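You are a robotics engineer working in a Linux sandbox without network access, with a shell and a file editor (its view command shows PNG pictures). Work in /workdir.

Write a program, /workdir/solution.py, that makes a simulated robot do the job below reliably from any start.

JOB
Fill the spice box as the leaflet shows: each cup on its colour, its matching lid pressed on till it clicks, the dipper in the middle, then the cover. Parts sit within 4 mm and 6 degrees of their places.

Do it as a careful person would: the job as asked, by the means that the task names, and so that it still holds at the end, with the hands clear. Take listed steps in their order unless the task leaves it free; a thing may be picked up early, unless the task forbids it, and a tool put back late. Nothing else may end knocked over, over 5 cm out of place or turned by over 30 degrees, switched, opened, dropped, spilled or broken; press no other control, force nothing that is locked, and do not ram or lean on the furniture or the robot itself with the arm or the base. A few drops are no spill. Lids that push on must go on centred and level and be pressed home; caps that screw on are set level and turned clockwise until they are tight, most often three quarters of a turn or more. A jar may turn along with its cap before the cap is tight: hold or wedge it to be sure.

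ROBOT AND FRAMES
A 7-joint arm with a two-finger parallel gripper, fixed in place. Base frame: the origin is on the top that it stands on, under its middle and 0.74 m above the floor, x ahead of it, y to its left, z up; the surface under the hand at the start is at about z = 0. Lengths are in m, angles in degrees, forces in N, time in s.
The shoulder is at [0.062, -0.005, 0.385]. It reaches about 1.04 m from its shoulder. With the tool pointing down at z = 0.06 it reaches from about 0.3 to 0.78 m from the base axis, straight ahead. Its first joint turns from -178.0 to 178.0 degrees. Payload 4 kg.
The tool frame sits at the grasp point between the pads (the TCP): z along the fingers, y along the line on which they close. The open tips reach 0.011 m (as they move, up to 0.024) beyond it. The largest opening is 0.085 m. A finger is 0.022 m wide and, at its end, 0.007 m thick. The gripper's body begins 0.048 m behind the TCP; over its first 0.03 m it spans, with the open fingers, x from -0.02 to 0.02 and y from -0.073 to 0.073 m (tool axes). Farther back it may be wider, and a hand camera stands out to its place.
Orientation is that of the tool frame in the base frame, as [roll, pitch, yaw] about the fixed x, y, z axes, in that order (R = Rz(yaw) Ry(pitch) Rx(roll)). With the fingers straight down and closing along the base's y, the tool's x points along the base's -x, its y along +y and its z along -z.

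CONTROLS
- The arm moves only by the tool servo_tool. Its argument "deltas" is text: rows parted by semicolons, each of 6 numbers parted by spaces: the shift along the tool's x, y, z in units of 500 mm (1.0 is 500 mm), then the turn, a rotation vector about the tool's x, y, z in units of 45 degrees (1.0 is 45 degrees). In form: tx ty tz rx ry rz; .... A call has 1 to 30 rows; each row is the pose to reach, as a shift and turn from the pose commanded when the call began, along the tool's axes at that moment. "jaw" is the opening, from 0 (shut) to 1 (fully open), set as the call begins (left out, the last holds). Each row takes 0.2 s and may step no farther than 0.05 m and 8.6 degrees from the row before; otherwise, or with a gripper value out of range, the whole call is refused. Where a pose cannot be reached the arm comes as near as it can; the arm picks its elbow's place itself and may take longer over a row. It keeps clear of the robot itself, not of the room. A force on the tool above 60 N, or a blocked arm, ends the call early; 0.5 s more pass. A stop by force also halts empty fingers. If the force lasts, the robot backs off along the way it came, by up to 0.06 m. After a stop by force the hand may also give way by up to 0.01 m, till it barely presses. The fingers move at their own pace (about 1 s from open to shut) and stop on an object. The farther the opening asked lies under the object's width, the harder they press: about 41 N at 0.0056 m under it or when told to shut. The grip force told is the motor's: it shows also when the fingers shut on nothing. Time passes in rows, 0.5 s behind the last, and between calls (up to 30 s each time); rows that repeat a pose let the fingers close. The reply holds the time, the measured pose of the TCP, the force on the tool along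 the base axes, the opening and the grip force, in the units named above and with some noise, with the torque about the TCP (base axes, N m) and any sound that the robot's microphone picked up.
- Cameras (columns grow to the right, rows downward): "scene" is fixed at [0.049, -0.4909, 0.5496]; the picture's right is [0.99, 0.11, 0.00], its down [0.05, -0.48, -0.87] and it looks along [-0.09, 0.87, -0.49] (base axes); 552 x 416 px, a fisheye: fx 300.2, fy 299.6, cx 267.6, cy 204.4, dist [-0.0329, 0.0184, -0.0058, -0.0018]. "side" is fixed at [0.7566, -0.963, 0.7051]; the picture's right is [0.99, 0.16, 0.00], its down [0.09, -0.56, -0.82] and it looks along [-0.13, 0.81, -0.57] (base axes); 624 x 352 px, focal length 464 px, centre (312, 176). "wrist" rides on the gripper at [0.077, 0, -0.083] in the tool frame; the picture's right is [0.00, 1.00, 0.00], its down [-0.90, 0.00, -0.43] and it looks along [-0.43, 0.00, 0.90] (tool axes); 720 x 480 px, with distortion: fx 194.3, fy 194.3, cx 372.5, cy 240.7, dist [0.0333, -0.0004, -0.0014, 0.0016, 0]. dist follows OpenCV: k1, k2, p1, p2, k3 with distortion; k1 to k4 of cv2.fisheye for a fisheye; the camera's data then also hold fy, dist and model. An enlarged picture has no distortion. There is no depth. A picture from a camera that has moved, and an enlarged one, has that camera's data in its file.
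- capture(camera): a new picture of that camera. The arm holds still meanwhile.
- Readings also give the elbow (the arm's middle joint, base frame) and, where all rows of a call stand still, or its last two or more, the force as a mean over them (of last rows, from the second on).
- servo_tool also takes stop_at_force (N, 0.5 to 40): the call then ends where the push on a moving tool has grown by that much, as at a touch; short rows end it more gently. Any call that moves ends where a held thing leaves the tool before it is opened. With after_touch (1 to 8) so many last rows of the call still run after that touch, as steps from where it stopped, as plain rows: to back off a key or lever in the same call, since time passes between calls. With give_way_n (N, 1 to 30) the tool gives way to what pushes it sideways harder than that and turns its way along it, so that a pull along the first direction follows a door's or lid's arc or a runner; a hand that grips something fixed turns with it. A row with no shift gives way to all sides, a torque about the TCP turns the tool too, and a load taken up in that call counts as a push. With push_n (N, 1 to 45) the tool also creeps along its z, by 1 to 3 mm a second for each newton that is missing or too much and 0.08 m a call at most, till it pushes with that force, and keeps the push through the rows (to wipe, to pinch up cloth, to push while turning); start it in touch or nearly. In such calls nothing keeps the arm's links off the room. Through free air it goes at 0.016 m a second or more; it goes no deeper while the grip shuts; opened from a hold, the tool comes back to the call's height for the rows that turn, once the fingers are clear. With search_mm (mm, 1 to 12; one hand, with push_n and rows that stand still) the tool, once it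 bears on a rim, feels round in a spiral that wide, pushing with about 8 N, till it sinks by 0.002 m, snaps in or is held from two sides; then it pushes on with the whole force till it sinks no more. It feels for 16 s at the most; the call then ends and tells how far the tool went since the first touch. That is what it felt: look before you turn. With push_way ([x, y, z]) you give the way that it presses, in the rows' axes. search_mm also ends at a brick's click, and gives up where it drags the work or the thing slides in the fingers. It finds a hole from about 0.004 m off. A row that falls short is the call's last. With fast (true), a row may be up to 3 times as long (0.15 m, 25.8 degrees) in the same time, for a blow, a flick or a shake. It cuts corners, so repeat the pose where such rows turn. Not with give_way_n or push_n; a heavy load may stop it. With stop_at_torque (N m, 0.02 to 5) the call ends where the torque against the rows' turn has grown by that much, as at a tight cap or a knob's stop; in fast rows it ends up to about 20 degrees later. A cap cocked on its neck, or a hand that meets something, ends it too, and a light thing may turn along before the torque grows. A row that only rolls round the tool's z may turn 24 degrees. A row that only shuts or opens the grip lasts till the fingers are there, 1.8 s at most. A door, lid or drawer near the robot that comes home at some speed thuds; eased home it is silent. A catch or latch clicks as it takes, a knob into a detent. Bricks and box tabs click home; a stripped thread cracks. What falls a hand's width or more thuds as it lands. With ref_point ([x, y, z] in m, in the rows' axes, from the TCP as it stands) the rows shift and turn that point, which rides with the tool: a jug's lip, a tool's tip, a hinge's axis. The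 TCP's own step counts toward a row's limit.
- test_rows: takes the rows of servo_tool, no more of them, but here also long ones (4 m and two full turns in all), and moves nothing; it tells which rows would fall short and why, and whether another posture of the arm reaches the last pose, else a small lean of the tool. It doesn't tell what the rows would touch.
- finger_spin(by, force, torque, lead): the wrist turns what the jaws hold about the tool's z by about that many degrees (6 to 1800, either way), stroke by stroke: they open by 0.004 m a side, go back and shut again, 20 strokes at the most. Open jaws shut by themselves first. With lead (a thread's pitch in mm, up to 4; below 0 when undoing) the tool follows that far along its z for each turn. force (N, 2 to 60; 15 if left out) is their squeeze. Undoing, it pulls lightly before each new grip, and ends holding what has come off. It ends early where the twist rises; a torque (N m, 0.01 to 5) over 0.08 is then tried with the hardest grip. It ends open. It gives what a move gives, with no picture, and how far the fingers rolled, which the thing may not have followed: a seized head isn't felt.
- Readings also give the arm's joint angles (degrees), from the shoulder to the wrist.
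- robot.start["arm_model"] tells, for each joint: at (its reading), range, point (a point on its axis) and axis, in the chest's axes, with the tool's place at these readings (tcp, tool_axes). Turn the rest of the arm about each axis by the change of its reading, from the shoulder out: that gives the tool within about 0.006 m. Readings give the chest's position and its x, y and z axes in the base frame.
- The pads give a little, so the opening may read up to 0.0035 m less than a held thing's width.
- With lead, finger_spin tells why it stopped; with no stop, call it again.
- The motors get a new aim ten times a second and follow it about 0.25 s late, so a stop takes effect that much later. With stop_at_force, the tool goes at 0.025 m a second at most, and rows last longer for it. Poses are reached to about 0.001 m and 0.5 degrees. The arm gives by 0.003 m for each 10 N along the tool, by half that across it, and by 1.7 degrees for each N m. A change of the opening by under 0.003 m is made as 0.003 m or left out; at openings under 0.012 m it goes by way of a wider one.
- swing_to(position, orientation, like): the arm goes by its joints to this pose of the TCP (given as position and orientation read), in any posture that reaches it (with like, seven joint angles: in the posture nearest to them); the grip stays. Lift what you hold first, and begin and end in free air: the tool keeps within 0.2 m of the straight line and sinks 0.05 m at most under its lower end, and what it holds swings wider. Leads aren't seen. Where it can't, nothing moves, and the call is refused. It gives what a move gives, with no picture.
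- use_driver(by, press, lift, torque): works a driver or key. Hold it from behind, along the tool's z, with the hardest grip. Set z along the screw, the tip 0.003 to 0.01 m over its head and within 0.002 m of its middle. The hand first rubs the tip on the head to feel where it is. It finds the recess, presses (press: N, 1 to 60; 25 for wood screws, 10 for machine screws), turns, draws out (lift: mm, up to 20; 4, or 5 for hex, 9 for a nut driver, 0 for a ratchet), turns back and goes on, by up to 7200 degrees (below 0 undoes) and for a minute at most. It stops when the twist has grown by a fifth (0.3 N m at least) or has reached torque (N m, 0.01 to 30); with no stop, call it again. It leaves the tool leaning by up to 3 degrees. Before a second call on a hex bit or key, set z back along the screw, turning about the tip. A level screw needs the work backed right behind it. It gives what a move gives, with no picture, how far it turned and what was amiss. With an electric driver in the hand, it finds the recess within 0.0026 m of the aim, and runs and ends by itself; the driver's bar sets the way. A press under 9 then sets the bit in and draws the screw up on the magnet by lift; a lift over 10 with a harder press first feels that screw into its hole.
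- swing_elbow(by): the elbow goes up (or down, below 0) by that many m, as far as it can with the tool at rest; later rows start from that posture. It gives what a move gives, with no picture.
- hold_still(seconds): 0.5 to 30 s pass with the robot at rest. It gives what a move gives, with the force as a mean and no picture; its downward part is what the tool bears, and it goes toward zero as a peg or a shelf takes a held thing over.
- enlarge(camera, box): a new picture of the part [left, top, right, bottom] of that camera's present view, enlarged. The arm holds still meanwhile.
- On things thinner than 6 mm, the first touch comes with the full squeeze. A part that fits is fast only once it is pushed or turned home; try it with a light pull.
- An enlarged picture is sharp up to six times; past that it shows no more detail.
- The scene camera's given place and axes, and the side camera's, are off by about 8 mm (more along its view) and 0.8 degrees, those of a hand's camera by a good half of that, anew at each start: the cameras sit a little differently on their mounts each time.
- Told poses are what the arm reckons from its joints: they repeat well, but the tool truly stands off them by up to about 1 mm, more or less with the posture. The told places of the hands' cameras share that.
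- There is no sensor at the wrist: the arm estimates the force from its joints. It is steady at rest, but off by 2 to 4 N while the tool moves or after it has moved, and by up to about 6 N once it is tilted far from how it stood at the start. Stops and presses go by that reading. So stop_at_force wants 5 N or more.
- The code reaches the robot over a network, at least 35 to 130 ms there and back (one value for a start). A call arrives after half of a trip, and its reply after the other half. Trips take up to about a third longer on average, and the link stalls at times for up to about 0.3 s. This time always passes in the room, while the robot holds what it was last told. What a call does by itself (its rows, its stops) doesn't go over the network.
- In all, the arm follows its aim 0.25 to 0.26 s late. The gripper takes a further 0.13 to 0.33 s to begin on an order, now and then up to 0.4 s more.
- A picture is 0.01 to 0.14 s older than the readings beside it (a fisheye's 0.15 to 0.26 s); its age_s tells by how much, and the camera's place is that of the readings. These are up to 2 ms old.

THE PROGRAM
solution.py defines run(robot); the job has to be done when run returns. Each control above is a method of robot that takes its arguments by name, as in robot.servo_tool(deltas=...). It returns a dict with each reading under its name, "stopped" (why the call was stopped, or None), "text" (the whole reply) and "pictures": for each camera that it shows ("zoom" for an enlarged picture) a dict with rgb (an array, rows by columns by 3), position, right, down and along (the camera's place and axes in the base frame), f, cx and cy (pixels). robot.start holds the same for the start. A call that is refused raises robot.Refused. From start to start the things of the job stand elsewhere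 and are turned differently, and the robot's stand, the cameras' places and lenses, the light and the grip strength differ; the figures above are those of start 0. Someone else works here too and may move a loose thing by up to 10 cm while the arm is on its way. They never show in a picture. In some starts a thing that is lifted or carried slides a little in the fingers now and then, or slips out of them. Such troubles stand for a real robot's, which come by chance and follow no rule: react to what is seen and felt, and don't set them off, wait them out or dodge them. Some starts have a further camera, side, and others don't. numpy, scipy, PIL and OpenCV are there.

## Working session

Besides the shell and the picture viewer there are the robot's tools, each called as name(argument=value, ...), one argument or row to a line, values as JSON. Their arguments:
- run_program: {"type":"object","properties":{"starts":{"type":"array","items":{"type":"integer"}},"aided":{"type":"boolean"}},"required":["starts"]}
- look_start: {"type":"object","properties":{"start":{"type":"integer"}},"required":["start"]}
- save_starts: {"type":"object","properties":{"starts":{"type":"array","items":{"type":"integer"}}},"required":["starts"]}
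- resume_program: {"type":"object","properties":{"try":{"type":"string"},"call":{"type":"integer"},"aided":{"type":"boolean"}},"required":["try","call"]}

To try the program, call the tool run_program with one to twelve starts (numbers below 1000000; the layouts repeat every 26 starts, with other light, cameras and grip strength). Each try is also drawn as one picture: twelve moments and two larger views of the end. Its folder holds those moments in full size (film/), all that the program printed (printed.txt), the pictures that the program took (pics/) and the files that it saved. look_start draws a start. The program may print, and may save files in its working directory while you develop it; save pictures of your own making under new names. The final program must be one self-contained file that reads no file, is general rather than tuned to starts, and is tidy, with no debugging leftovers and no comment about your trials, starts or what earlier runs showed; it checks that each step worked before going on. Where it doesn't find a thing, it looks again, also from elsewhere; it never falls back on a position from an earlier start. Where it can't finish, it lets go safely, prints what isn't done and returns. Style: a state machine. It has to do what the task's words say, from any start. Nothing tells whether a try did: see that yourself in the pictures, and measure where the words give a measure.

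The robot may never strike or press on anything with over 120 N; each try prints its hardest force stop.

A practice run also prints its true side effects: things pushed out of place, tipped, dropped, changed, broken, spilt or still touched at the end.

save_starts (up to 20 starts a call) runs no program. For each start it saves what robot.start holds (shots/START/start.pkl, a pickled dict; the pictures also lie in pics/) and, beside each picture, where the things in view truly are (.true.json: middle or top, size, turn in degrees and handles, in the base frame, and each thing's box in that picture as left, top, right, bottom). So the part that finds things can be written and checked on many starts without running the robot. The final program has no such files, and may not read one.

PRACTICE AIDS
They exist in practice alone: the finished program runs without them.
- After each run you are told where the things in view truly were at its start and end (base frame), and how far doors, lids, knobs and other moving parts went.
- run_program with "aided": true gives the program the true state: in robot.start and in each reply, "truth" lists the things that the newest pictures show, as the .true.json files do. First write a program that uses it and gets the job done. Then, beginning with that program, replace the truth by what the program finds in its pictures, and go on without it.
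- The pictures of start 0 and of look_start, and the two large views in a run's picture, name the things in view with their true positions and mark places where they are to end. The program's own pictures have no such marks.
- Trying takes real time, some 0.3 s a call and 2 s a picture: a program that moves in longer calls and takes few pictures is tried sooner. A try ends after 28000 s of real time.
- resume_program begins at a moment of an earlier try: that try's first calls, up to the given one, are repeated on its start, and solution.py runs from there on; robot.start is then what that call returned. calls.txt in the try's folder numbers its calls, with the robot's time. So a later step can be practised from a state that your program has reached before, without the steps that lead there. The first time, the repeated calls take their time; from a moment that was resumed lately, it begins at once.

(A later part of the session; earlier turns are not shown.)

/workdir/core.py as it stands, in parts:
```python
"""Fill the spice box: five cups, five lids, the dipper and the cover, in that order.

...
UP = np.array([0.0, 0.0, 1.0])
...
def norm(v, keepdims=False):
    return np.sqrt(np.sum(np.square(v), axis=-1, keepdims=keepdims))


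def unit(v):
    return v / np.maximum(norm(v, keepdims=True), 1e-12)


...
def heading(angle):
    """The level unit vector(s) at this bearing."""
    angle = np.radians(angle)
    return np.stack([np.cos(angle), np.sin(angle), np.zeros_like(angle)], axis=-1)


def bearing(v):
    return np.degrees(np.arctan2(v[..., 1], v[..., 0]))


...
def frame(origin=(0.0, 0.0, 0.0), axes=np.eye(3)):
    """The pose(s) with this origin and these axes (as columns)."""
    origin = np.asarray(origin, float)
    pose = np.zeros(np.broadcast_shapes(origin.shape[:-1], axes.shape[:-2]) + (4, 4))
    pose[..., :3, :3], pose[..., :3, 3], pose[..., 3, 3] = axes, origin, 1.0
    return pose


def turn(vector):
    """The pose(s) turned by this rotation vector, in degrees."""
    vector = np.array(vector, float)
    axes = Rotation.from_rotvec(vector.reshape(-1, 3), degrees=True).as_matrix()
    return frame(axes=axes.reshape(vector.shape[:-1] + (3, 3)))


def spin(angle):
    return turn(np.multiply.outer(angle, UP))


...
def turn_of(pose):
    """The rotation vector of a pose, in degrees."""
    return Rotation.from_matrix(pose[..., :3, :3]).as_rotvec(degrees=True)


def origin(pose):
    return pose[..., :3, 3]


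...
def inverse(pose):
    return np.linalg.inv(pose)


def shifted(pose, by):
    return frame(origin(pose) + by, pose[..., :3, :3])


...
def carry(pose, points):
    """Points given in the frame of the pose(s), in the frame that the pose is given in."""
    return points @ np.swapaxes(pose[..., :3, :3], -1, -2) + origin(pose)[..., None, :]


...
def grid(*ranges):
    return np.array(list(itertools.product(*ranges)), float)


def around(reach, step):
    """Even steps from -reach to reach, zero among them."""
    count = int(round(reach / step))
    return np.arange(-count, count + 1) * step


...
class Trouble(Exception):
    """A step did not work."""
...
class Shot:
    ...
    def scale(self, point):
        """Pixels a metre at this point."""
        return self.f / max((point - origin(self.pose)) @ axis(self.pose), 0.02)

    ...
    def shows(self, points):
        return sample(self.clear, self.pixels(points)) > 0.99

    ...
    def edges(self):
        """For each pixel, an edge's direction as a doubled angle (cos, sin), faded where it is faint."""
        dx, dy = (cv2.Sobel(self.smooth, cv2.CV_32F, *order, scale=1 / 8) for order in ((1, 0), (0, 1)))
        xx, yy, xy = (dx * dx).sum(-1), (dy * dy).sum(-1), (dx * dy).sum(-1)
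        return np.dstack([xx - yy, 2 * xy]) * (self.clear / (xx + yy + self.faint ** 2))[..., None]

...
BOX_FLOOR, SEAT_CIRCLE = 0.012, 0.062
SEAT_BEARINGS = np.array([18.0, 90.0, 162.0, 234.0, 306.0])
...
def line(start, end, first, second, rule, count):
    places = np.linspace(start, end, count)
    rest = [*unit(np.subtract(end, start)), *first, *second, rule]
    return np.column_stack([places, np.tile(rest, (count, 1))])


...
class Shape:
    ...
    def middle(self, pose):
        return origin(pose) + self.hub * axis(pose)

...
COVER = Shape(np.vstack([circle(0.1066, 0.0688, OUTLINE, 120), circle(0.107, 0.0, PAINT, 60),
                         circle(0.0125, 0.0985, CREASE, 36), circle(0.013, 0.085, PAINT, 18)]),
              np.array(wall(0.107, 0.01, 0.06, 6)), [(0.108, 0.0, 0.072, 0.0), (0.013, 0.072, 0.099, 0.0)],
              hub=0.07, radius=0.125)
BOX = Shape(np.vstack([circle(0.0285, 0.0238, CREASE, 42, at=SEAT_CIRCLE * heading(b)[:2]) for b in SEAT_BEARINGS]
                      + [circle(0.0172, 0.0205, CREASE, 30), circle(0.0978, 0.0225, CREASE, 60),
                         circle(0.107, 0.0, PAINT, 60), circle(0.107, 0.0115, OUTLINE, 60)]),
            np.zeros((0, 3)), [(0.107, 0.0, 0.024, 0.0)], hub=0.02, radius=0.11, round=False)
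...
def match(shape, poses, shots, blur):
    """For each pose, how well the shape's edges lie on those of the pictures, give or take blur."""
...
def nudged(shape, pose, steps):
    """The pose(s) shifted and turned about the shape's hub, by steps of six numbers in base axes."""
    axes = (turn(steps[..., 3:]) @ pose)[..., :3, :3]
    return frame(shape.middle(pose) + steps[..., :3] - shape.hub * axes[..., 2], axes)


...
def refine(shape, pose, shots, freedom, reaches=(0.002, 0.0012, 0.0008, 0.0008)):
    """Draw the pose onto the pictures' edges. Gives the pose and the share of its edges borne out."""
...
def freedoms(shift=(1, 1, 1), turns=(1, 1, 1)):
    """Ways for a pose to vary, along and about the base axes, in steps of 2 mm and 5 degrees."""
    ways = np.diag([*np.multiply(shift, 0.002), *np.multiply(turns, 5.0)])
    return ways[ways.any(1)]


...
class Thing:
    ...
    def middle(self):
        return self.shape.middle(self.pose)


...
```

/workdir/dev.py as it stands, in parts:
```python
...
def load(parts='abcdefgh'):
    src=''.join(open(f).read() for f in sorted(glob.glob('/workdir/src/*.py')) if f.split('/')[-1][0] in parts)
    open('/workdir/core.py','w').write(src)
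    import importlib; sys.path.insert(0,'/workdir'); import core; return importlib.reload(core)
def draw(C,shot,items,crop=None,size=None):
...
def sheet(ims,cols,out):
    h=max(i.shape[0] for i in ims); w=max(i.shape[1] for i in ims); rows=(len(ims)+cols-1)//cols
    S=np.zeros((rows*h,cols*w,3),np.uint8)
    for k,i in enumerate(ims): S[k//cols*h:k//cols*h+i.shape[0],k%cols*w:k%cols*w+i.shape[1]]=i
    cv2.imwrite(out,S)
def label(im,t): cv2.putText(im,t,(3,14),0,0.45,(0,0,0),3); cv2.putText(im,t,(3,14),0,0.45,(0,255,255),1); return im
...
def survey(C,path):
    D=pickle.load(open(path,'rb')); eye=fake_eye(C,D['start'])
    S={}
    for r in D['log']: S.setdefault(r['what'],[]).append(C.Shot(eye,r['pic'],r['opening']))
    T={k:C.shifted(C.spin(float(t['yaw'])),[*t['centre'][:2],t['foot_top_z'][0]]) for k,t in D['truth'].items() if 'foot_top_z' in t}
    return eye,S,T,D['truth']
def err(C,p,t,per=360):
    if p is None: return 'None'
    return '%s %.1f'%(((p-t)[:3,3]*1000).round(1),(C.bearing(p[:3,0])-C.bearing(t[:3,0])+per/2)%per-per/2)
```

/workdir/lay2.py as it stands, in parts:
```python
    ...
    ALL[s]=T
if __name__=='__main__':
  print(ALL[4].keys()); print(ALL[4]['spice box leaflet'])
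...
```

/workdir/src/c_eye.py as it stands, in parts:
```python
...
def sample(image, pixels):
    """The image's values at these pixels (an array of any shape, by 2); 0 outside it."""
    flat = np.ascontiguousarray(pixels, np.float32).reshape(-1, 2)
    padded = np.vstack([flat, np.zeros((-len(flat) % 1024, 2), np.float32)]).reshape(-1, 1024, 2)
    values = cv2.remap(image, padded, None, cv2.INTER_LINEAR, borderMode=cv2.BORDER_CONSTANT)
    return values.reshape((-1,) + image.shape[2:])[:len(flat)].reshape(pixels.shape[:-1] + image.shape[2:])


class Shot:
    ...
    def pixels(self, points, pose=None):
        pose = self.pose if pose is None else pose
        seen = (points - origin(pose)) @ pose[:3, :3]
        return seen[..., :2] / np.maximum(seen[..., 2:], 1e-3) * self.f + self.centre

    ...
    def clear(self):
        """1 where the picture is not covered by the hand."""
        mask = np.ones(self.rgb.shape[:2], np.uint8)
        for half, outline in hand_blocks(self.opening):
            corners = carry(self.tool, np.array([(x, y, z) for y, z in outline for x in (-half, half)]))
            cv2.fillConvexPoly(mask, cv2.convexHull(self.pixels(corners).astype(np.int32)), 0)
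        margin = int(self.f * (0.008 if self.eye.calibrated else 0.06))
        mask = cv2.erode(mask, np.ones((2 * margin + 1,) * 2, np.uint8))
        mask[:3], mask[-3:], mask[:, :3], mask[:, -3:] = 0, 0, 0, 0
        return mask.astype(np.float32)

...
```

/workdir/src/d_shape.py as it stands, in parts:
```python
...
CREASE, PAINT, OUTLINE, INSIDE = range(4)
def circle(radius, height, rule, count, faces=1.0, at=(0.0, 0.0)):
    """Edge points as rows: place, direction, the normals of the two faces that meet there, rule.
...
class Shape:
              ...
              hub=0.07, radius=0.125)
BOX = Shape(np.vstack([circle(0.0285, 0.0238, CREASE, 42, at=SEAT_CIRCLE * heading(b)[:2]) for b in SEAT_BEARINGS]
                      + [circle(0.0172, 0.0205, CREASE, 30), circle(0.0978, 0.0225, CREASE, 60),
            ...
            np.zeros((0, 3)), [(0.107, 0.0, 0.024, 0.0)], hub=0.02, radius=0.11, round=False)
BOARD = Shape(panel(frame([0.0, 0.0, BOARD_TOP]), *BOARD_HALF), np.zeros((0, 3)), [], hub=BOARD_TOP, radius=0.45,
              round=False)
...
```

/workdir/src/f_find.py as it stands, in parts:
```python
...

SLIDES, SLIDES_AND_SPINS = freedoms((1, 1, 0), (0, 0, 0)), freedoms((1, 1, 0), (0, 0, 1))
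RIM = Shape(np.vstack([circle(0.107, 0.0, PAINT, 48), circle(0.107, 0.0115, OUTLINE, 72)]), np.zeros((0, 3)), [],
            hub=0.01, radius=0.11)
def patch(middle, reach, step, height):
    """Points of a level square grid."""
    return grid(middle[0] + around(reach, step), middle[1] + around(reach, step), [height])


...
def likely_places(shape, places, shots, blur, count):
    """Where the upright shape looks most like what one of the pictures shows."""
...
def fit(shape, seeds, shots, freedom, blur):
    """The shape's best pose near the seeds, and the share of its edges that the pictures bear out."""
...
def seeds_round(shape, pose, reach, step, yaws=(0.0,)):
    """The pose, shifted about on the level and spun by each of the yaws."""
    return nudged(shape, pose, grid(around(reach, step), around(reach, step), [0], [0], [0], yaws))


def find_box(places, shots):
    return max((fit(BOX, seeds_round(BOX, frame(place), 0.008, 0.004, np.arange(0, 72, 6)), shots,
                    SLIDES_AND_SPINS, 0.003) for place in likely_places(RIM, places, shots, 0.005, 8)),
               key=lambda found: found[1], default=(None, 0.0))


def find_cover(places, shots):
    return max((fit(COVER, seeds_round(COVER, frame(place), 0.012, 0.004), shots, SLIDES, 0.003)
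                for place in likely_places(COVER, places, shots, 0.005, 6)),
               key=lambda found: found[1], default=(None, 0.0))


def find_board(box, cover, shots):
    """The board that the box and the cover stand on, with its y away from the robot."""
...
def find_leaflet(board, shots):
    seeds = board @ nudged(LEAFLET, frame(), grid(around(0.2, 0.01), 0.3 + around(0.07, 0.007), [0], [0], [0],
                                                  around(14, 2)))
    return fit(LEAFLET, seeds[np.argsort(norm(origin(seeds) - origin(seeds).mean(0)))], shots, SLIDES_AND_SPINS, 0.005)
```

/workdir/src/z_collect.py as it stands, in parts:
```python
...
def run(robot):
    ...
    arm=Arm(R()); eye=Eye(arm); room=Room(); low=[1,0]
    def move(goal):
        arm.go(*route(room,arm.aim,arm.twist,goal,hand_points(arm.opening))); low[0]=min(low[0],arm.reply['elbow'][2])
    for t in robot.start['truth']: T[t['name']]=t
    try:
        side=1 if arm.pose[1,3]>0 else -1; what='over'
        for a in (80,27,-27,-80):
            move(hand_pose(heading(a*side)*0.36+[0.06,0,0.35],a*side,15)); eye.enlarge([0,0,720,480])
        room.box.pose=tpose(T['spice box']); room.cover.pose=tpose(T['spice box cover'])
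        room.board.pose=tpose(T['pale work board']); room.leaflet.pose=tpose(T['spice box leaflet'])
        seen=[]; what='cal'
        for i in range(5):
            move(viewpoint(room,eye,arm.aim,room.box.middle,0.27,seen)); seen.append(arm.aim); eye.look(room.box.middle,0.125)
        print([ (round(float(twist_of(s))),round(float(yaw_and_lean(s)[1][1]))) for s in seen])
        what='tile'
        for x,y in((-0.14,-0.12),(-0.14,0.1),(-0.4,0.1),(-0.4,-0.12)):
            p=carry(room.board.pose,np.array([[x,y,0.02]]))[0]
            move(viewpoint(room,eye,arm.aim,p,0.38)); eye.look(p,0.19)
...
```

```bash
cd /workdir; python - <<'E'
s=open('/workdir/src/c_eye.py').read()
s=s.replace("0.008 if self.eye.calibrated else 0.06","0.008 if self.eye.calibrated else 0.045")
open('/workdir/src/c_eye.py','w').write(s)
s=open('/workdir/src/f_find.py').read()
a=s.index('def find_box'); b=s.index('def find_cover')
s=s[:a]+'''def best_of(fits):
    return max(fits, key=lambda found: found[1], default=(None, 0.0))


def find_box(places, shots):
    """The box, up to a fifth of a turn, from the one picture that shows it best."""
    return best_of(fit(BOX, seeds_round(BOX, frame(place), 0.008, 0.004, np.arange(0, 72, 6)), [shot],
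                       SLIDES_AND_SPINS, 0.003)
                   for shot in shots for place in likely_places(RIM, places, [shot], 0.005, 6))


'''+s[b:]
s=s.replace('''    return max((fit(COVER, seeds_round(COVER, frame(place), 0.012, 0.004), shots, SLIDES, 0.003)
                for place in likely_places(COVER, places, shots, 0.005, 6)),
               key=lambda found: found[1], default=(None, 0.0))''','''    return best_of(fit(COVER, seeds_round(COVER, frame(place), 0.012, 0.004), shots, SLIDES, 0.003)
                   for place in likely_places(COVER, places, shots, 0.005, 6))''')
s+='''def top_view(shot, pose, middle, reach, step):
    """The grey picture of a level square round a point that is given in the frame of the pose."""
    points = carry(pose, patch(middle, reach, step, middle[2]))
    grey = sample(shot.smooth, shot.pixels(points)).mean(-1)
    return grey.reshape(int(np.sqrt(len(grey))), -1)


def track(template, window):
    """Where in the window the template lies, in pixels from the middle; None if that is unsure."""
    scores = cv2.matchTemplate(window, template, cv2.TM_CCOEFF_NORMED)
    best = np.array(np.unravel_index(scores.argmax(), scores.shape))
    if scores.max() < 0.7 or best.min() == 0 or best.max() == len(scores) - 1:
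        return None
    before, after = (np.array([scores[tuple(best + way * step)] for step in np.eye(2, dtype=int)]) for way in (-1, 1))
    return best + (after - before) / (4 * scores.max() - 2 * before - 2 * after + 1e-9) - len(scores) // 2


def calibrate(eye, box, shots):
    """Set the eye's error so that the print on the box's labels falls together in all pictures.

    Gives the box's pose; raises Trouble if the pictures don't agree.
    """
    step, floor = 0.0003, BOX_FLOOR + 0.0004
    marks = np.array([SEAT_CIRCLE * heading(b) + [x, 0.0, floor] for b in SEAT_BEARINGS for x in (-0.008, 0.008)])
    for _ in range(2):
        seeds = seeds_round(BOX, box, 0.024, 0.004, around(4, 4))
        poses = [fit(BOX, seeds, [shot], SLIDES_AND_SPINS, 0.002)[0] for shot in shots]
        sightings = []
        for index, mark in enumerate(marks):
            template = top_view(shots[0], poses[0], mark, 0.008, step)
            for shot, pose in zip(shots, poses):
                shift = track(template, top_view(shot, pose, mark, 0.012, step))
                if shift is not None:
                    sightings.append((shot, index, shot.pixels(carry(pose, mark + [[*shift * step, 0.0]])[0])))

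        def misses(guess):
            error = shifted(turn(guess[3:6] * 0.5), guess[:3] * 0.005)
            places = carry(box, marks) + np.column_stack([guess[7:].reshape(-1, 2) * 0.01,
                                                          np.full(len(marks), guess[6] * 0.0002)])
            return np.hstack([(shot.pixels(places[index], shot.told @ error) - seen) / 0.5
                              for shot, index, seen in sightings] + [guess])

        solved = least_squares(misses, np.zeros(7 + 2 * len(marks)), loss='soft_l1')
        eye.error = shifted(turn(solved.x[3:6] * 0.5), solved.x[:3] * 0.005)
        box = fit(BOX, seeds, shots, SLIDES_AND_SPINS, 0.002)[0]
    if len(sightings) < 6 * len(shots) or np.median(np.abs(solved.fun)) > 2.5:
        raise Trouble('the pictures of the box do not agree')
    eye.calibrated = True
    return box


'''
open('/workdir/src/f_find.py','w').write(s)
E
cat > t3.py <<'E'
from dev import *
C=load('abcdef'); np.set_printoptions(precision=4,suppress=True,legacy='1.25'); ims=[]; cal={}
ls=C.least_squares
def spy(*a,**k):
    r=ls(*a,**k); spy.r=r; return r
C.least_squares=spy
for f in sorted(glob.glob('runs/009*/survey.pkl')):
    eye,S,T,_=survey(C,f); O=S['over']; t=time.time()
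    places=C.patch([0.35,0],0.85,0.008,0.012); places=places[(C.norm(places)<1.0)&(C.norm(places)>0.2)&(places[:,0]>-0.15)]
    box,q1=C.find_box(places,O)
    box=box@C.spin(72*np.round((C.bearing(T['spice box'][:3,0])-C.bearing(box[:3,0]))/72))
    for n in (3,5):
        eye.error=C.frame(); b=C.calibrate(eye,box,S['cal'][:n]); print('   cal',n,(C.origin(eye.error)*1000).round(1),C.turn_of(eye.error).round(2),len(spy.r.fun),np.median(np.abs(spy.r.fun)).round(2),spy.r.x[6].round(1),err(C,b,T['spice box']))
    box=b; cal[f]=(eye.error,box); t1=time.time()
    cov,q2=C.find_cover(places[C.norm(places-C.origin(box))>0.2],O); t2=time.time()
    brd,q3=C.find_board(box,cov,O); t3=time.time()
    lf,q4=C.find_leaflet(brd,O); t4=time.time()
    print(f[5:16],'cover',err(C,cov,T['spice box cover']),'%.2f'%q2,'board',err(C,brd,T['pale work board']),'%.2f'%q3,'leaf',err(C,lf,T['spice box leaflet']),'%.2f'%q4,np.diff([t,t1,t2,t3,t4]).round(1))
    ims+=[draw(C,s,[(C.BOX,box,(255,0,255)),(C.COVER,cov,(255,255,0)),(C.BOARD,brd,(255,0,0)),(C.LEAFLET,lf,(0,0,255))]) for s in O[1:3]]
sheet(ims[:6],3,'v/a.png'); pickle.dump(cal,open('cal.pkl','wb'))
E
python t3.py
```

```text
   cal 3 [ 0.9 -1.2 -3.1] [-0.33 -0.11 -0.08] 87 0.11 0.4 [0.5 0.  0. ] 0.0
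   cal 5 [ 1.3 -0.9 -4.7] [-0.35 -0.19 -0.13] 127 0.15 1.9 [1.1 0.4 0. ] -0.2Traceback (most recent call last):
  File "/workdir/t3.py", line 16, in <module>
    brd,q3=C.find_board(box,cov,O); t3=time.time()
           ~~~~~~~~~~~~^^^^^^^^^^^
  File "/workdir/core.py", line 831, in find_board
    return fit(BOARD, seeds[on_it.all(1)], shots, SLIDES_AND_SPINS, 0.005)
  File "/workdir/core.py", line 796, in fit
    shots = [shot for shot in shots if shot.frames(carry(seeds[0], shape.edges[:, :3])).mean() > 0.4]
                                                         ~~~~~^^^
IndexError: index 0 is out of bounds for axis 0 with size 0
```

```bash
cd /workdir; cat > t4.py <<'E'
from dev import *
C=load('abcdef'); np.set_printoptions(precision=4,suppress=True,legacy='1.25'); ims=[]
for f in sorted(glob.glob('runs/009*/survey.pkl')):
    eye,S,T,_=survey(C,f); O=S['over']; t=time.time()
    places=C.patch([0.35,0],0.85,0.008,0.012); places=places[(C.norm(places)<1.0)&(C.norm(places)>0.2)&(places[:,0]>-0.15)]
    box=C.calibrate(eye,T['spice box'],S['cal']); out=[]
    for place in C.likely_places(C.COVER,places[C.norm(places-C.origin(box))>0.2],O,0.005,8):
        p,q=C.fit(C.COVER,C.seeds_round(C.COVER,C.frame(place),0.012,0.004),O,C.SLIDES,0.003)
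        out.append('%s%.2f/%.2f'%('*' if C.norm(C.origin(p)-C.origin(T['spice box cover']))<0.025 else '',q,C.match(C.COVER,p[None],O,0.0015)[0]))
    p,q=C.fit(C.COVER,T['spice box cover'][None],O,C.SLIDES,0.003)
    print(out,q,err(C,p,T['spice box cover']))
    if 'start0' in f or 'start6' in f: ims+=[draw(C,s,[(C.COVER,T['spice box cover'],(255,255,0))],(C.COVER.middle(T['spice box cover']),0.2),360) for s in O]
sheet(ims,4,'v/a.png')
E
python t4.py
```

```text
['0.15/0.12', '0.13/0.13', '0.30/0.11', '0.15/0.17', '0.14/0.11', '0.15/0.08', '0.15/0.15', '0.14/0.11'] 0.0 [0. 0. 0.] 0.0
['*0.40/0.38', '0.20/0.23', '0.18/0.13', '0.18/0.19', '0.17/0.17', '0.13/0.13', '0.28/0.13', '0.19/0.18'] 0.40684942087299025 [ 0.1  4.  -0. ] 0.0
['*0.47/0.56', '0.20/0.29', '0.20/0.25', '0.17/0.12', '0.18/0.13', '0.15/0.13', '0.13/0.10', '0.21/0.17'] 0.46756579577596413 [-2.   0.9 -0. ] 0.0
['*0.37/0.43', '0.21/0.32', '0.15/0.14', '0.20/0.22', '0.15/0.10', '0.13/0.13', '0.14/0.15', '0.15/0.15'] 0.36182788216089956 [ 8.  -1.9 -0. ] 0.0
['*0.74/0.53', '0.18/0.21', '0.33/0.18', '0.12/0.09', '0.19/0.25', '0.17/0.12', '0.15/0.14', '0.10/0.04'] 0.7365785851543447 [ 1.6 -1.7 -0. ] 0.0
```

View /workdir/v/a.png

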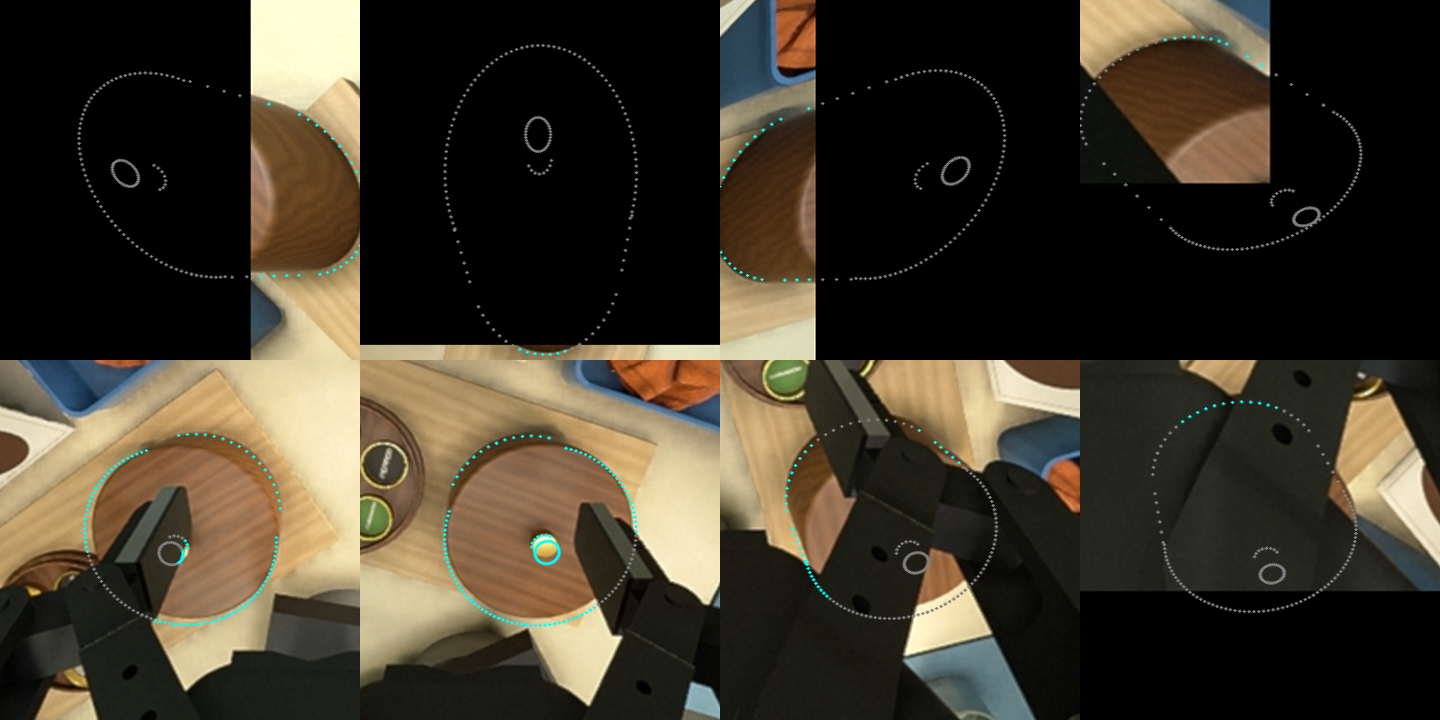

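```bash
cd /workdir; cat > t4.py <<'E'
from dev import *
C=load('abcdef'); np.set_printoptions(precision=4,suppress=True,legacy='1.25'); ims=[]
for f in sorted(glob.glob('runs/009*/survey.pkl')):
    eye,S,T,_=survey(C,f); O=S['over']; t=time.time()
    box=C.calibrate(eye,T['spice box'],S['cal']); out=[]
    print(f,{k:eye.lens[k] for k in('f','cx','cy','dist')},O[0].f,O[0].centre,O[0].rgb.shape,(C.origin(eye.error)*1000).round(1),C.turn_of(eye.error).round(2),err(C,box,T['spice box']))
    for o in O+S['cal'][:1]:
      for sh,n in((C.BOX,'spice box'),(C.COVER,'spice box cover')):
        if o.shows(C.carry(T[n],sh.edges[:,:3])).mean()<0.6: continue
        p,q=C.fit(sh,C.nudged(sh,T[n],C.grid(C.around(.012,.004),C.around(.012,.004),C.around(.024,.006),[0],[0],[0])),[o],C.freedoms(turns=(0,0,0)),0.002)
        print('   ',n,round(q,2),err(C,p,T[n]),o.pixels(C.origin(p)).round())
E
python t4.py
```

```text
runs/009_start0/survey.pkl {'f': 194.3, 'cx': 372.5, 'cy': 240.7, 'dist': array([ 0.0333, -0.0004, -0.0014,  0.0016,  0.    ])} 204.1 [363.8 240.5] (482, 720, 3) [ 1.3 -0.9 -4.8] [-0.35 -0.19 -0.13] [1.1 0.4 0. ] -0.1
    spice box 0.59 [-1.3 -5.3  3.5] 0.0 [173. 260.]
    spice box 0.67 [-0.4 -0.5  0.1] 0.0 [348. 153.]
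    spice box 0.63 [-3.   1.6 -0.9] 0.0 [541. 241.]
    spice box 0.55 [  0.6   0.5 -13.8] 0.0 [344. 277.]
runs/009_start1/survey.pkl {'f': 194.3, 'cx': 372.5, 'cy': 240.7, 'dist': array([ 0.0333, -0.0004, -0.0014,  0.0016,  0.    ])} 204.1 [363.8 240.5] (482, 720, 3) [  4.7   3.5 -18.6] [-0.21  0.48  0.22] [ 1.3 -1.3  0. ] 0.1
    spice box 0.69 [ 0.1 -4.4 11. ] 0.0 [337. 280.]
    spice box cover 0.74 [-2.  -2.6 16.2] 0.0 [337. 262.]
    spice box 0.72 [ 6.  -2.3 12.3] 0.0 [332. 294.]
runs/009_start15/survey.pkl {'f': 194.3, 'cx': 372.5, 'cy': 240.7, 'dist': array([ 0.0333, -0.0004, -0.0014,  0.0016,  0.    ])} 204.1 [363.8 240.5] (482, 720, 3) [-0.7  2.  -1.1] [ 0.18  0.13 -0.19] [-0.3  2.6  0. ] 0.4
    spice box 0.69 [-1.1  2.   2.3] 0.0 [445. 282.]
    spice box 0.69 [1.3 2.4 3.2] 0.0 [328. 258.]
    spice box cover 0.71 [-0.   3.   7.5] 0.0 [426. 310.]
    spice box cover 0.76 [2.2 0.1 7.7] 0.0 [342. 290.]
    spice box 0.76 [0.4 1.8 4.6] 0.0 [376. 266.]
runs/009_start6/survey.pkl {'f': 194.3, 'cx': 372.5, 'cy': 240.7, 'dist': array([ 0.0333, -0.0004, -0.0014,  0.0016,  0.    ])} 204.1 [363.8 240.5] (482, 720, 3) [-2.7 -1.  -2.8] [-0.03  0.2  -0.35] [ 1.5 -0.5  0. ] 0.3
    spice box cover 0.66 [-2.  -0.7 -9.6] 0.0 [306. 286.]
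    spice box 0.63 [  0.4  -1.3 -15.9] 0.0 [300. 256.]
    spice box cover 0.76 [ 2.9 -1.4 -8.3] 0.0 [405. 278.]
    spice box 0.63 [  2.3   1.8 -13.1] 0.0 [429. 255.]
    spice box 0.66 [ -1.3   0.1 -12.1] 0.0 [368. 286.]
runs/009_start9/survey.pkl {'f': 194.3, 'cx': 372.5, 'cy': 240.7, 'dist': array([ 0.0333, -0.0004, -0.0014,  0.0016,  0.    ])} 204.1 [363.8 240.5] (482, 720, 3) [1.2 1.  0.7] [-0.04  0.21 -0.4 ] [-0.4  0.1  0. ] 1.1
    spice box 0.62 [  2.3   0.4 -13.3] 0.0 [292. 222.]
    spice box cover 0.77 [ 0.9 -1.2 -2. ] 0.0 [401. 256.]
    spice box 0.68 [ 2.8 -0.4 -5.3] 0.0 [453. 233.]
    spice box 0.71 [-0.9  1.7 -6.8] 0.0 [387. 273.]
```

```bash
cd /workdir; python - <<'E'
import pickle
print({(p['f'],p['cx'],p['cy'],tuple(p['dist'])) for s in range(26) for p in [pickle.load(open(f'shots/{s}/start.pkl','rb'))['pictures']['wrist']]})
E
cat > t4.py <<'E'
from dev import *
import inspect
C=load('abcdef'); np.set_printoptions(precision=4,suppress=True,legacy='1.25',linewidth=200); ims=[]
ls=C.least_squares
def spy(fn,*a,**k):
    r=ls(fn,*a,**k); spy.r=r; spy.v=inspect.getclosurevars(fn).nonlocals; return r
C.least_squares=spy
for f in sorted(glob.glob('runs/009*/survey.pkl')):
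    eye,S,T,_=survey(C,f); O=S['over']; t=time.time()
    box=C.calibrate(eye,T['spice box'],S['cal']); sg=spy.v['sightings']; marks=C.carry(T['spice box'],spy.v['marks'])
    print(f,len(sg))
    for mode in ('base','f','f+c'):
        def fn(g):
            e=C.shifted(C.turn(g[3:6]),g[:3]*0.001); P=marks+np.column_stack([g[10:].reshape(-1,2)*0.001,np.full(10,g[6]*0.001)])
            out=[]
            for s,i,seen in sg:
                q=C.carry(C.inverse(s.told@e),P[i][None])[0]; fl=q[:2]/q[2]*(1+g[7]*0.01)+g[8:10]*0.01
                out.append(fl*s.f+s.centre-seen)
            return np.hstack(out+[g[6]*1,g[7]*(100 if mode=='base' else 0.001),g[8:10]*(0.001 if mode=='f+c' else 100)])
        r=ls(fn,np.zeros(30),loss='soft_l1',f_scale=0.3); g=r.x
        P=marks[:,:2]+g[10:].reshape(-1,2)*0.001; m=marks[:,:2]
        print('  ',mode,'rms %.3f'%np.sqrt(np.mean(r.fun**2)),g[:10].round(2),'size %.4f'%(np.std(P-P.mean(0))/np.std(m-m.mean(0))),(1000*(P.mean(0)-m.mean(0))).round(1))
E
python t4.py
```

```text
{(194.3, 372.5, 240.7, (np.float64(0.0333), np.float64(-0.0004), np.float64(-0.0014), np.float64(0.0016), np.float64(0.0)))}
runs/009_start0/survey.pkl 50
   base rms 0.117 [  1.13   1.77 -16.7   -0.35  -0.1   -0.26   0.3    0.    -0.    -0.  ] size 1.0451 [0.4 0.3]
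   f rms 0.116 [  1.13   1.82 -16.91  -0.34  -0.1   -0.26   0.3    0.09  -0.    -0.  ] size 1.0450 [0.4 0.3]
   f+c rms 0.114 [  1.11   1.81 -14.93  -0.06  -0.12  -0.28   0.37  -0.6   -0.05  -0.53] size 1.0461 [0.4 0.3]
runs/009_start1/survey.pkl 50
   base rms 0.153 [  4.13  14.03 -64.88  -0.19   0.82  -0.16  -0.26   0.    -0.    -0.  ] size 1.1807 [ 2.6 -1.5]
   f rms 0.152 [  4.14  14.08 -65.19  -0.18   0.82  -0.16  -0.27   0.13  -0.    -0.  ] size 1.1805 [ 2.6 -1.5]
   f+c rms 0.150 [  4.08  14.17 -64.61  -0.05   0.76  -0.27  -0.24  -0.24  -0.18  -0.26] size 1.1834 [ 2.7 -1.5]
runs/009_start15/survey.pkl 50
   base rms 0.129 [-1.39  3.78 -8.09  0.21  0.32 -0.44 -0.07  0.   -0.   -0.  ] size 1.0259 [-0.6  2.4]
   f rms 0.129 [-1.39  3.84 -8.4   0.22  0.32 -0.44 -0.07  0.11 -0.   -0.  ] size 1.0261 [-0.6  2.4]
   f+c rms 0.127 [-1.4   3.88 -7.47  0.38  0.26 -0.48 -0.04 -0.31 -0.13 -0.31] size 1.0276 [-0.6  2.4]
runs/009_start6/survey.pkl 31
   base rms 1.935 [ -6.26  13.76 -67.72  -0.03   0.76  -1.01   0.01   0.    -0.     0.  ] size 1.2406 [3.4 1. ]
   f rms 1.916 [ -6.11  14.57 -69.91   0.09   0.73  -1.     0.01   0.66  -0.     0.  ] size 1.2413 [3.4 1. ]
   f+c rms 1.926 [ -5.45  11.93 -62.54  -0.52   0.41  -1.06  -0.     1.7   -0.5    1.1 ] size 1.1984 [3.3 0.9]
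runs/009_start9/survey.pkl 50
   base rms 0.305 [ 0.07 -2.31 16.18 -0.01  0.58 -0.93  0.7   0.   -0.   -0.  ] size 0.9400 [0.2 1.4]
   f rms 0.305 [ 0.07 -2.31 16.15 -0.01  0.58 -0.93  0.7   0.01 -0.   -0.  ] size 0.9401 [0.2 1.4]
   f+c rms 0.302 [ 0.1  -2.19 15.89  0.05  0.46 -0.99  0.7  -0.16 -0.22 -0.14] size 0.9430 [0.2 1.4]
```

```bash
cd /workdir; python - <<'E'
s=open('/workdir/src/f_find.py').read()
a=s.index('def top_view')
s=s[:a]+'''def calibrate(eye, box, shots):
    """Set the eye's error so that all pictures put the box in the same place, and give that place."""
    marks = np.array([SEAT_CIRCLE * heading(b) + BOX.hub * UP for b in SEAT_BEARINGS])
    for reach in (0.021, 0.003):
        seeds = seeds_round(BOX, box, reach, 0.003, around(3, 3))
        fits = [(shot, *fit(BOX, seeds, [shot], freedoms(), 0.002)) for shot in shots]
        sightings = [(shot, shot.pixels(carry(pose, marks))) for shot, pose, share in fits if share > SURE]

        def unpack(guess):
            error = shifted(turn(guess[3:6] * 0.5), guess[:3] * 0.005)
            return error, nudged(BOX, box, 10 * guess[6:] @ SLIDES_AND_SPINS)

        def misses(guess):
            error, pose = unpack(guess)
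            return np.hstack([(shot.pixels(carry(pose, marks), shot.told @ error) - seen).ravel()
                              / (0.0005 * shot.scale(origin(box))) for shot, seen in sightings] + [guess])

        solved = least_squares(misses, np.zeros(9), loss='soft_l1')
        if len(sightings) < 3 or np.median(np.abs(solved.fun)) > 3.0:
            raise Trouble('the pictures of the box do not agree')
        eye.error, box = unpack(solved.x)
    eye.calibrated = True
    return box


'''
s=s.replace("SLIDES, SLIDES_AND","SURE = 0.42                       # the share of its edges from which on a thing counts as seen\nSLIDES, SLIDES_AND",1)
open('/workdir/src/f_find.py','w').write(s)
E
cat > t4.py <<'E'
from dev import *
C=load('abcdef'); np.set_printoptions(precision=4,suppress=True,legacy='1.25',linewidth=200); ims=[]
ls=C.least_squares
def spy(fn,*a,**k):
    r=ls(fn,*a,**k); spy.r=r; return r
C.least_squares=spy
V=[]
for f in sorted(glob.glob('runs/009*/survey.pkl')):
    eye,S,T,_=survey(C,f); t=time.time()
    box=C.calibrate(eye,T['spice box'],S['cal'])
    print(f,(C.origin(eye.error)*1000).round(1),C.turn_of(eye.error).round(2),err(C,box,T['spice box']),len(spy.r.fun),np.median(np.abs(spy.r.fun)).round(2),round(time.time()-t,1))
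    for s in S['cal']:
        p,q=C.refine(C.BOX,box,[s],C.freedoms(turns=(0,0,1))); V.append((s,p)); print('      %.2f'%q,err(C,p,box),end='')
    print()
def rh(V,centres,rs,hs):
    out=np.zeros((3,len(hs),len(rs))); n=np.zeros(3)
    a=np.arange(0,360,6.); d=C.heading(a)
    for s,p in V:
        for c in centres:
            P=d[None,None]*rs[None,:,None,None]+np.multiply.outer(hs,C.UP)[:,None,None]+c
            W=C.carry(p,P.reshape(-1,3)); px=s.pixels(W); px2=s.pixels(W+np.broadcast_to(d@p[:3,:3].T,P.shape).reshape(-1,3)*0.001)
            nn=C.unit(px2-px)*0.6; g=C.norm(C.sample(s.smooth,px+nn)-C.sample(s.smooth,px-nn)).reshape(P.shape[:3])
            g=g/(g+15)
            e=C.carry(C.inverse(p),C.origin(s.pose)[None])[0]; v=C.unit(e-(c+d*rs.mean())); side=(v*d).sum(1)
            for k,m in enumerate((side>0.12,np.abs(side)<=0.12,side<-0.12)): out[k]+=g[:,:,m].sum(-1); n[k]+=m.sum()
    return out/n[:,None,None]
def show(o,rs,hs):
    row=[]
    for k in range(3):
        im=cv2.applyColorMap(np.clip((o[k]-o.min())/(o.max()-o.min())*255,0,255).astype(np.uint8)[::-1],cv2.COLORMAP_TURBO); im=cv2.resize(im,(520,400),interpolation=cv2.INTER_CUBIC)
        for r in np.arange(np.ceil(rs[0]*500)*2,rs[-1]*1000,2): x=int((r/1000-rs[0])/(rs[1]-rs[0])*520/len(rs)+260/len(rs)); cv2.line(im,(x,0),(x,400),(255,255,255),1); cv2.putText(im,'%d'%r,(x+2,395),0,0.45,(255,255,255))
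        for h in np.arange(np.ceil(hs[0]*250)*4,hs[-1]*1000,4): y=400-int((h/1000-hs[0])/(hs[1]-hs[0])*400/len(hs)+200/len(hs)); cv2.line(im,(0,y),(520,y),(255,255,255),1); cv2.putText(im,'%d'%h,(2,y-2),0,0.45,(255,255,255))
        row.append(label(im,['near','side','far'][k]))
    return row
if __name__=='__main__':
  hs=np.arange(-0.003,0.029,0.0005)
  for cs,rs in(([0.062*C.heading(b) for b in C.SEAT_BEARINGS],np.arange(0.022,0.034,0.0002)),([np.zeros(3)],np.arange(0.011,0.022,0.0002)),([np.zeros(3)],np.arange(0.094,0.112,0.0002))):
    ims+=show(rh(V,cs,rs,hs),rs,hs)
  sheet(ims,3,'v/a.png')
E
python t4.py
```

```text
runs/009_start0/survey.pkl [-0.2 -0.4 -3.1] [-0.21  0.04 -0.01] [0.5 0.3 0. ] 0.1 59 0.44 0.8
      0.66 [ 0.  -0.1  0.6] -0.1      0.71 [-0.3 -0.2  1. ] -0.0      0.69 [ 0.2 -0.5  0.9] -0.1      0.63 [ 0.1 -0.2  0.7] -0.1      0.73 [-0.   0.2  1.4] -0.0
runs/009_start1/survey.pkl [ 4.6  0.6 -7.2] [-0.27  0.45  0.19] [ 1.5 -1.2 -0. ] 0.4 59 0.85 0.8
      0.74 [0.4 0.1 1.9] -0.2      0.72 [-0.1  0.4  1.8] -0.2      0.70 [-0.5 -0.3  1.7] -0.2      0.68 [-0.4 -0.2  1.7] -0.2      0.76 [ 0.4 -0.4  1.5] -0.2
runs/009_start15/survey.pkl [-1.2 -0.5  2.7] [-0.15  0.18  0.14] [0.1 1.4 0. ] -0.1 59 0.54 0.7
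      0.77 [-0.1 -0.2  0.7] 0.0      0.75 [-0.2 -0.1  0.7] 0.1      0.71 [-0.2 -0.4  0.7] 0.1      0.76 [ 0.4 -0.2  0.6] 0.1      0.74 [0.2 0.1 0.5] 0.1
runs/009_start6/survey.pkl [ -3.    2.8 -14. ] [ 0.22  0.09 -0.01] [0.8 0.6 0. ] -0.1 59 0.63 0.7
      0.67 [-0.1  0.1 -0.2] 0.0      0.62 [-0.5 -0.3  0.6] -0.1      0.67 [-0.4  0.2  0.9] -0.2      0.73 [-0.3  0.3  0.7] -0.2      0.72 [-0.5  0.2  1.1] -0.1
runs/009_start9/survey.pkl [-0.1  1.7 -6. ] [-0.34  0.34  0.14] [-0.5  0.9  0. ] 0.3 59 0.76 0.8
      0.74 [-0.   0.4  1.1] 0.1      0.65 [0.1 0.2 1.4] 0.2      0.72 [-0.1 -0.   1. ] 0.1      0.65 [ 0.1 -0.3  0.6] 0.1      0.73 [ 0.2 -0.2  0.8] 0.3
```

View /workdir/v/a.png

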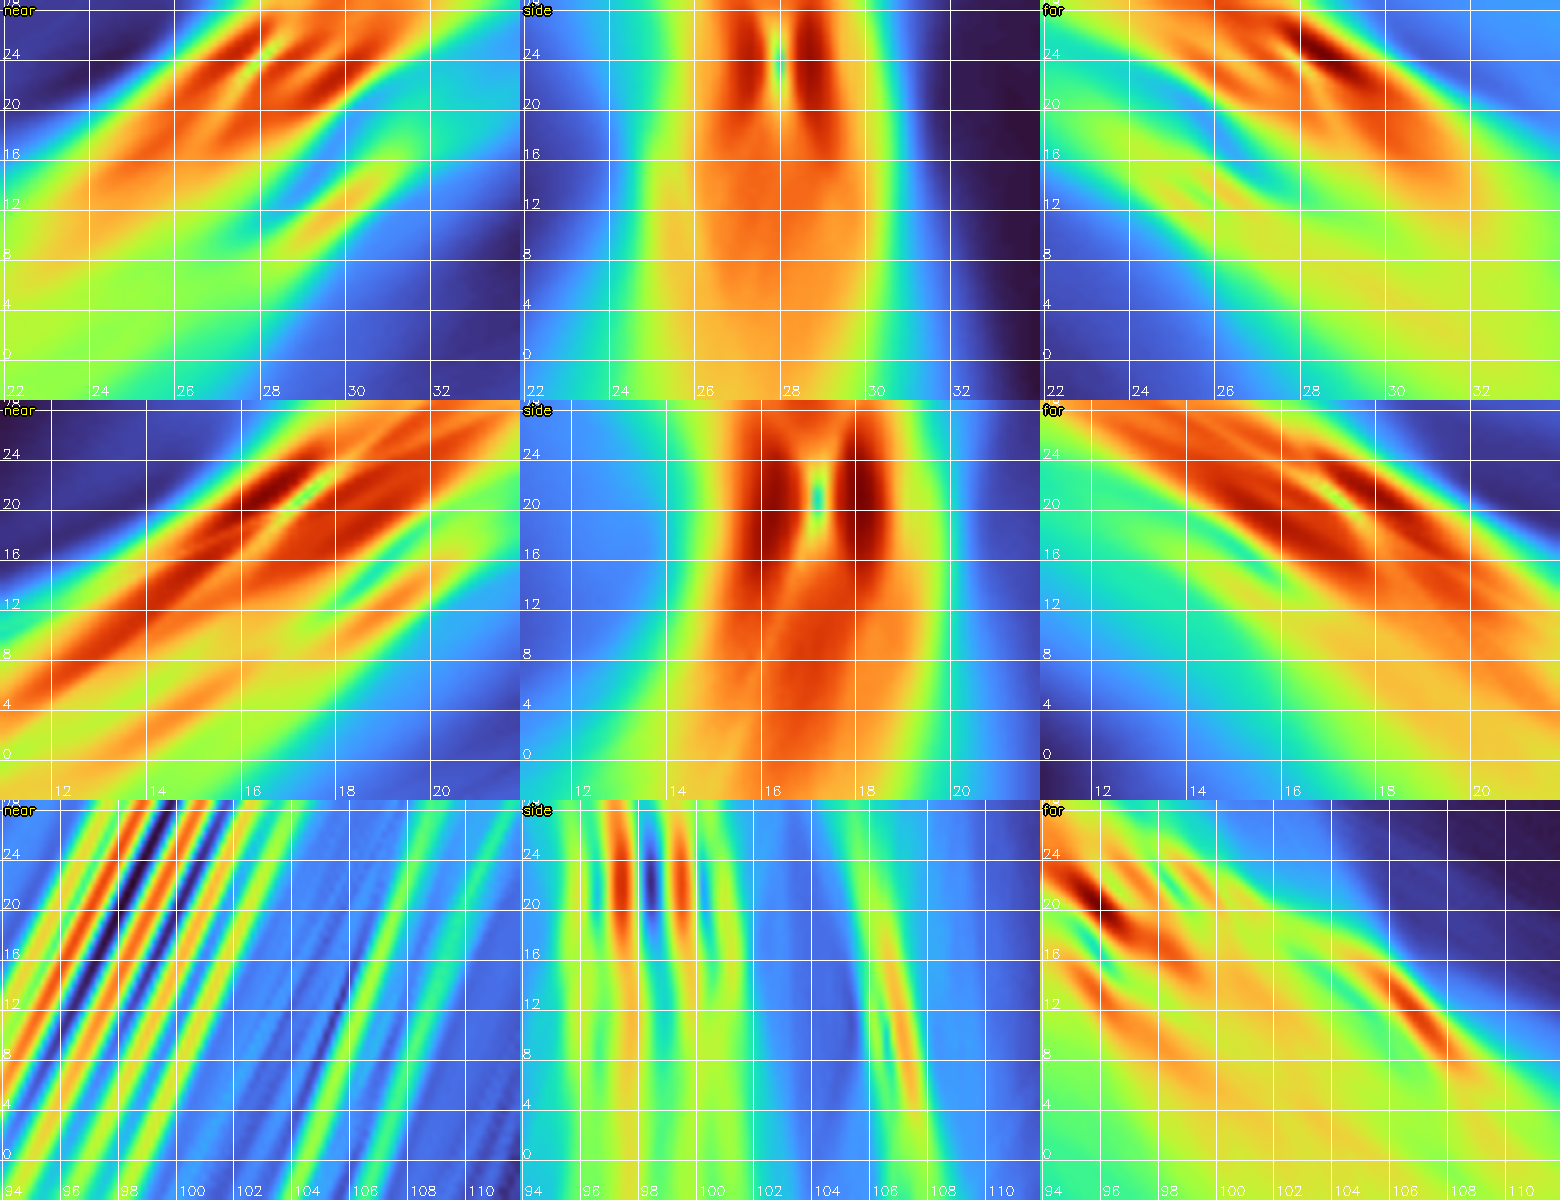

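```bash
cd /workdir; python - <<'E'
s=open('/workdir/src/d_shape.py').read()
a=s.index('BOX = Shape('); b=s.index('BOARD = Shape')
s=s[:a]+'''BOX = Shape(np.vstack([circle(radius, 0.024, CREASE, 33, at=SEAT_CIRCLE * heading(b)[:2])
                       for b in SEAT_BEARINGS for radius in (0.0272, 0.0288)]
                      + [circle(radius, 0.0208, CREASE, 21) for radius in (0.0162, 0.0181)]
                      + [circle(radius, 0.0223, CREASE, 39) for radius in (0.0978, 0.1002)]
                      + [circle(0.107, 0.0, PAINT, 60), circle(0.1068, 0.0115, OUTLINE, 90)]),
            np.zeros((0, 3)), [(0.107, 0.0, 0.024, 0.0)], hub=0.024, radius=0.11, round=False)
'''+s[b:]
open('/workdir/src/d_shape.py','w').write(s)
E
cat > t5.py <<'E'
from dev import *
C=load('abcdef'); np.set_printoptions(precision=4,suppress=True,legacy='1.25',linewidth=200); ims=[]; cal={}
ls=C.least_squares
def spy(fn,*a,**k):
    r=ls(fn,*a,**k); spy.r=r; return r
C.least_squares=spy
for f in sorted(glob.glob('runs/009*/survey.pkl')):
    eye,S,T,_=survey(C,f); t=time.time()
    box=C.calibrate(eye,T['spice box'],S['cal']); cal[f]=(eye.error,box)
    print(f,(C.origin(eye.error)*1000).round(1),C.turn_of(eye.error).round(2),err(C,box,T['spice box']),len(spy.r.fun),np.median(np.abs(spy.r.fun)).round(2),round(time.time()-t,1))
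    for g in ('cal','over'):
      for s in S[g]:
        if s.shows(C.carry(box,C.BOX.edges[:,:3])).mean()<0.6: continue
        p,q=C.fit(C.BOX,C.nudged(C.BOX,box,C.grid([0],[0],C.around(0.012,0.003),[0],[0],[0])),[s],C.freedoms(turns=(0,0,1)),0.002); print('      %.2f'%q,err(C,p,box),end='')
      print()
pickle.dump(cal,open('cal.pkl','wb'))
E
python t5.py
```

```text
runs/009_start0/survey.pkl [ 0.9 -2.2 -2.6] [-0.5  -0.09 -0.16] [0.5 0.  0. ] 0.0 59 0.16 0.7
      0.58 [ -0.7   0.  -14. ] -0.1      0.84 [0.  0.1 0.1] 0.0      0.72 [-0.  -0.1  0.1] -0.0      0.55 [-0.5  0.  -0.8] 0.4      0.82 [0.  0.1 0.2] 0.1
      0.59 [ 0.4 -3.5 -2.1] 0.0      0.63 [-1.4  0.2 -0.8] -0.6      0.64 [-2.5 -0.1 -4.6] -0.2
runs/009_start1/survey.pkl [ 4.8  1.4 -6.1] [-0.11  0.42  0.22] [ 1.4 -1.1 -0. ] 0.3 59 0.46 0.7
      0.86 [ 0.1 -0.   0.9] -0.0      0.78 [-0.  -0.2  1. ] -0.0      0.75 [-0.4 -0.1  0.8] -0.1      0.59 [  0.7  -0.1 -13.5] -0.1      0.82 [-0.1  0.1  0.4] -0.1
      0.68 [ 3.4 -0.5 -1.9] -0.5      0.69 [-0.2 -3.2 -1.8] -0.0
runs/009_start15/survey.pkl [-0.1  0.1  3.7] [ 0.01 -0.03 -0.03] [-0.   1.2  0. ] 0.1 59 0.09 0.7
      0.88 [-0.1  0.  -0. ] 0.0      0.79 [-0.1 -0.   0. ] -0.0      0.77 [-0.  -0.1  0. ] -0.0      0.81 [0.1 0.1 0.2] -0.0      0.78 [ 0.1 -0.1 -0.3] 0.0
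      0.66 [-2.2 -0.1 -3.2] -0.2      0.67 [ 1.   1.8 -1.5] 0.2
runs/009_start6/survey.pkl [ -1.3   2.1 -14.1] [-0.03 -0.14 -0.22] [0.1 0.6 0. ] -0.6 59 0.74 0.7
      0.58 [ -2.   -0.5 -15.5] 0.5      0.66 [ 0.2 -0.3  1.2] 0.4      0.74 [0.2 0.6 0.9] 0.3      0.81 [-0.4  0.5  0.4] 0.4      0.76 [-0.1 -0.3  0.9] 0.3
      0.66 [ 0.1 -1.  -2.7] 0.3      0.64 [ 0.8  2.3 -1.1] 0.4
runs/009_start9/survey.pkl [ 1.7  2.2 -4.5] [-0.1  -0.01 -0.02] [-0.4  0.9  0. ] 0.5 59 0.27 0.7
      0.88 [-0.1  0.3  0. ] -0.0      0.72 [-0.1  0.   0.3] 0.0      0.77 [-0.4 -0.  -0.4] -0.0      0.77 [-0.3 -0.3  0.2] -0.0      0.79 [ 0.  -0.   0.1] 0.0
      0.66 [-0.2 -0.7 -2.9] 0.3      0.66 [ 1.8  0.4 -1. ] -1.0
```

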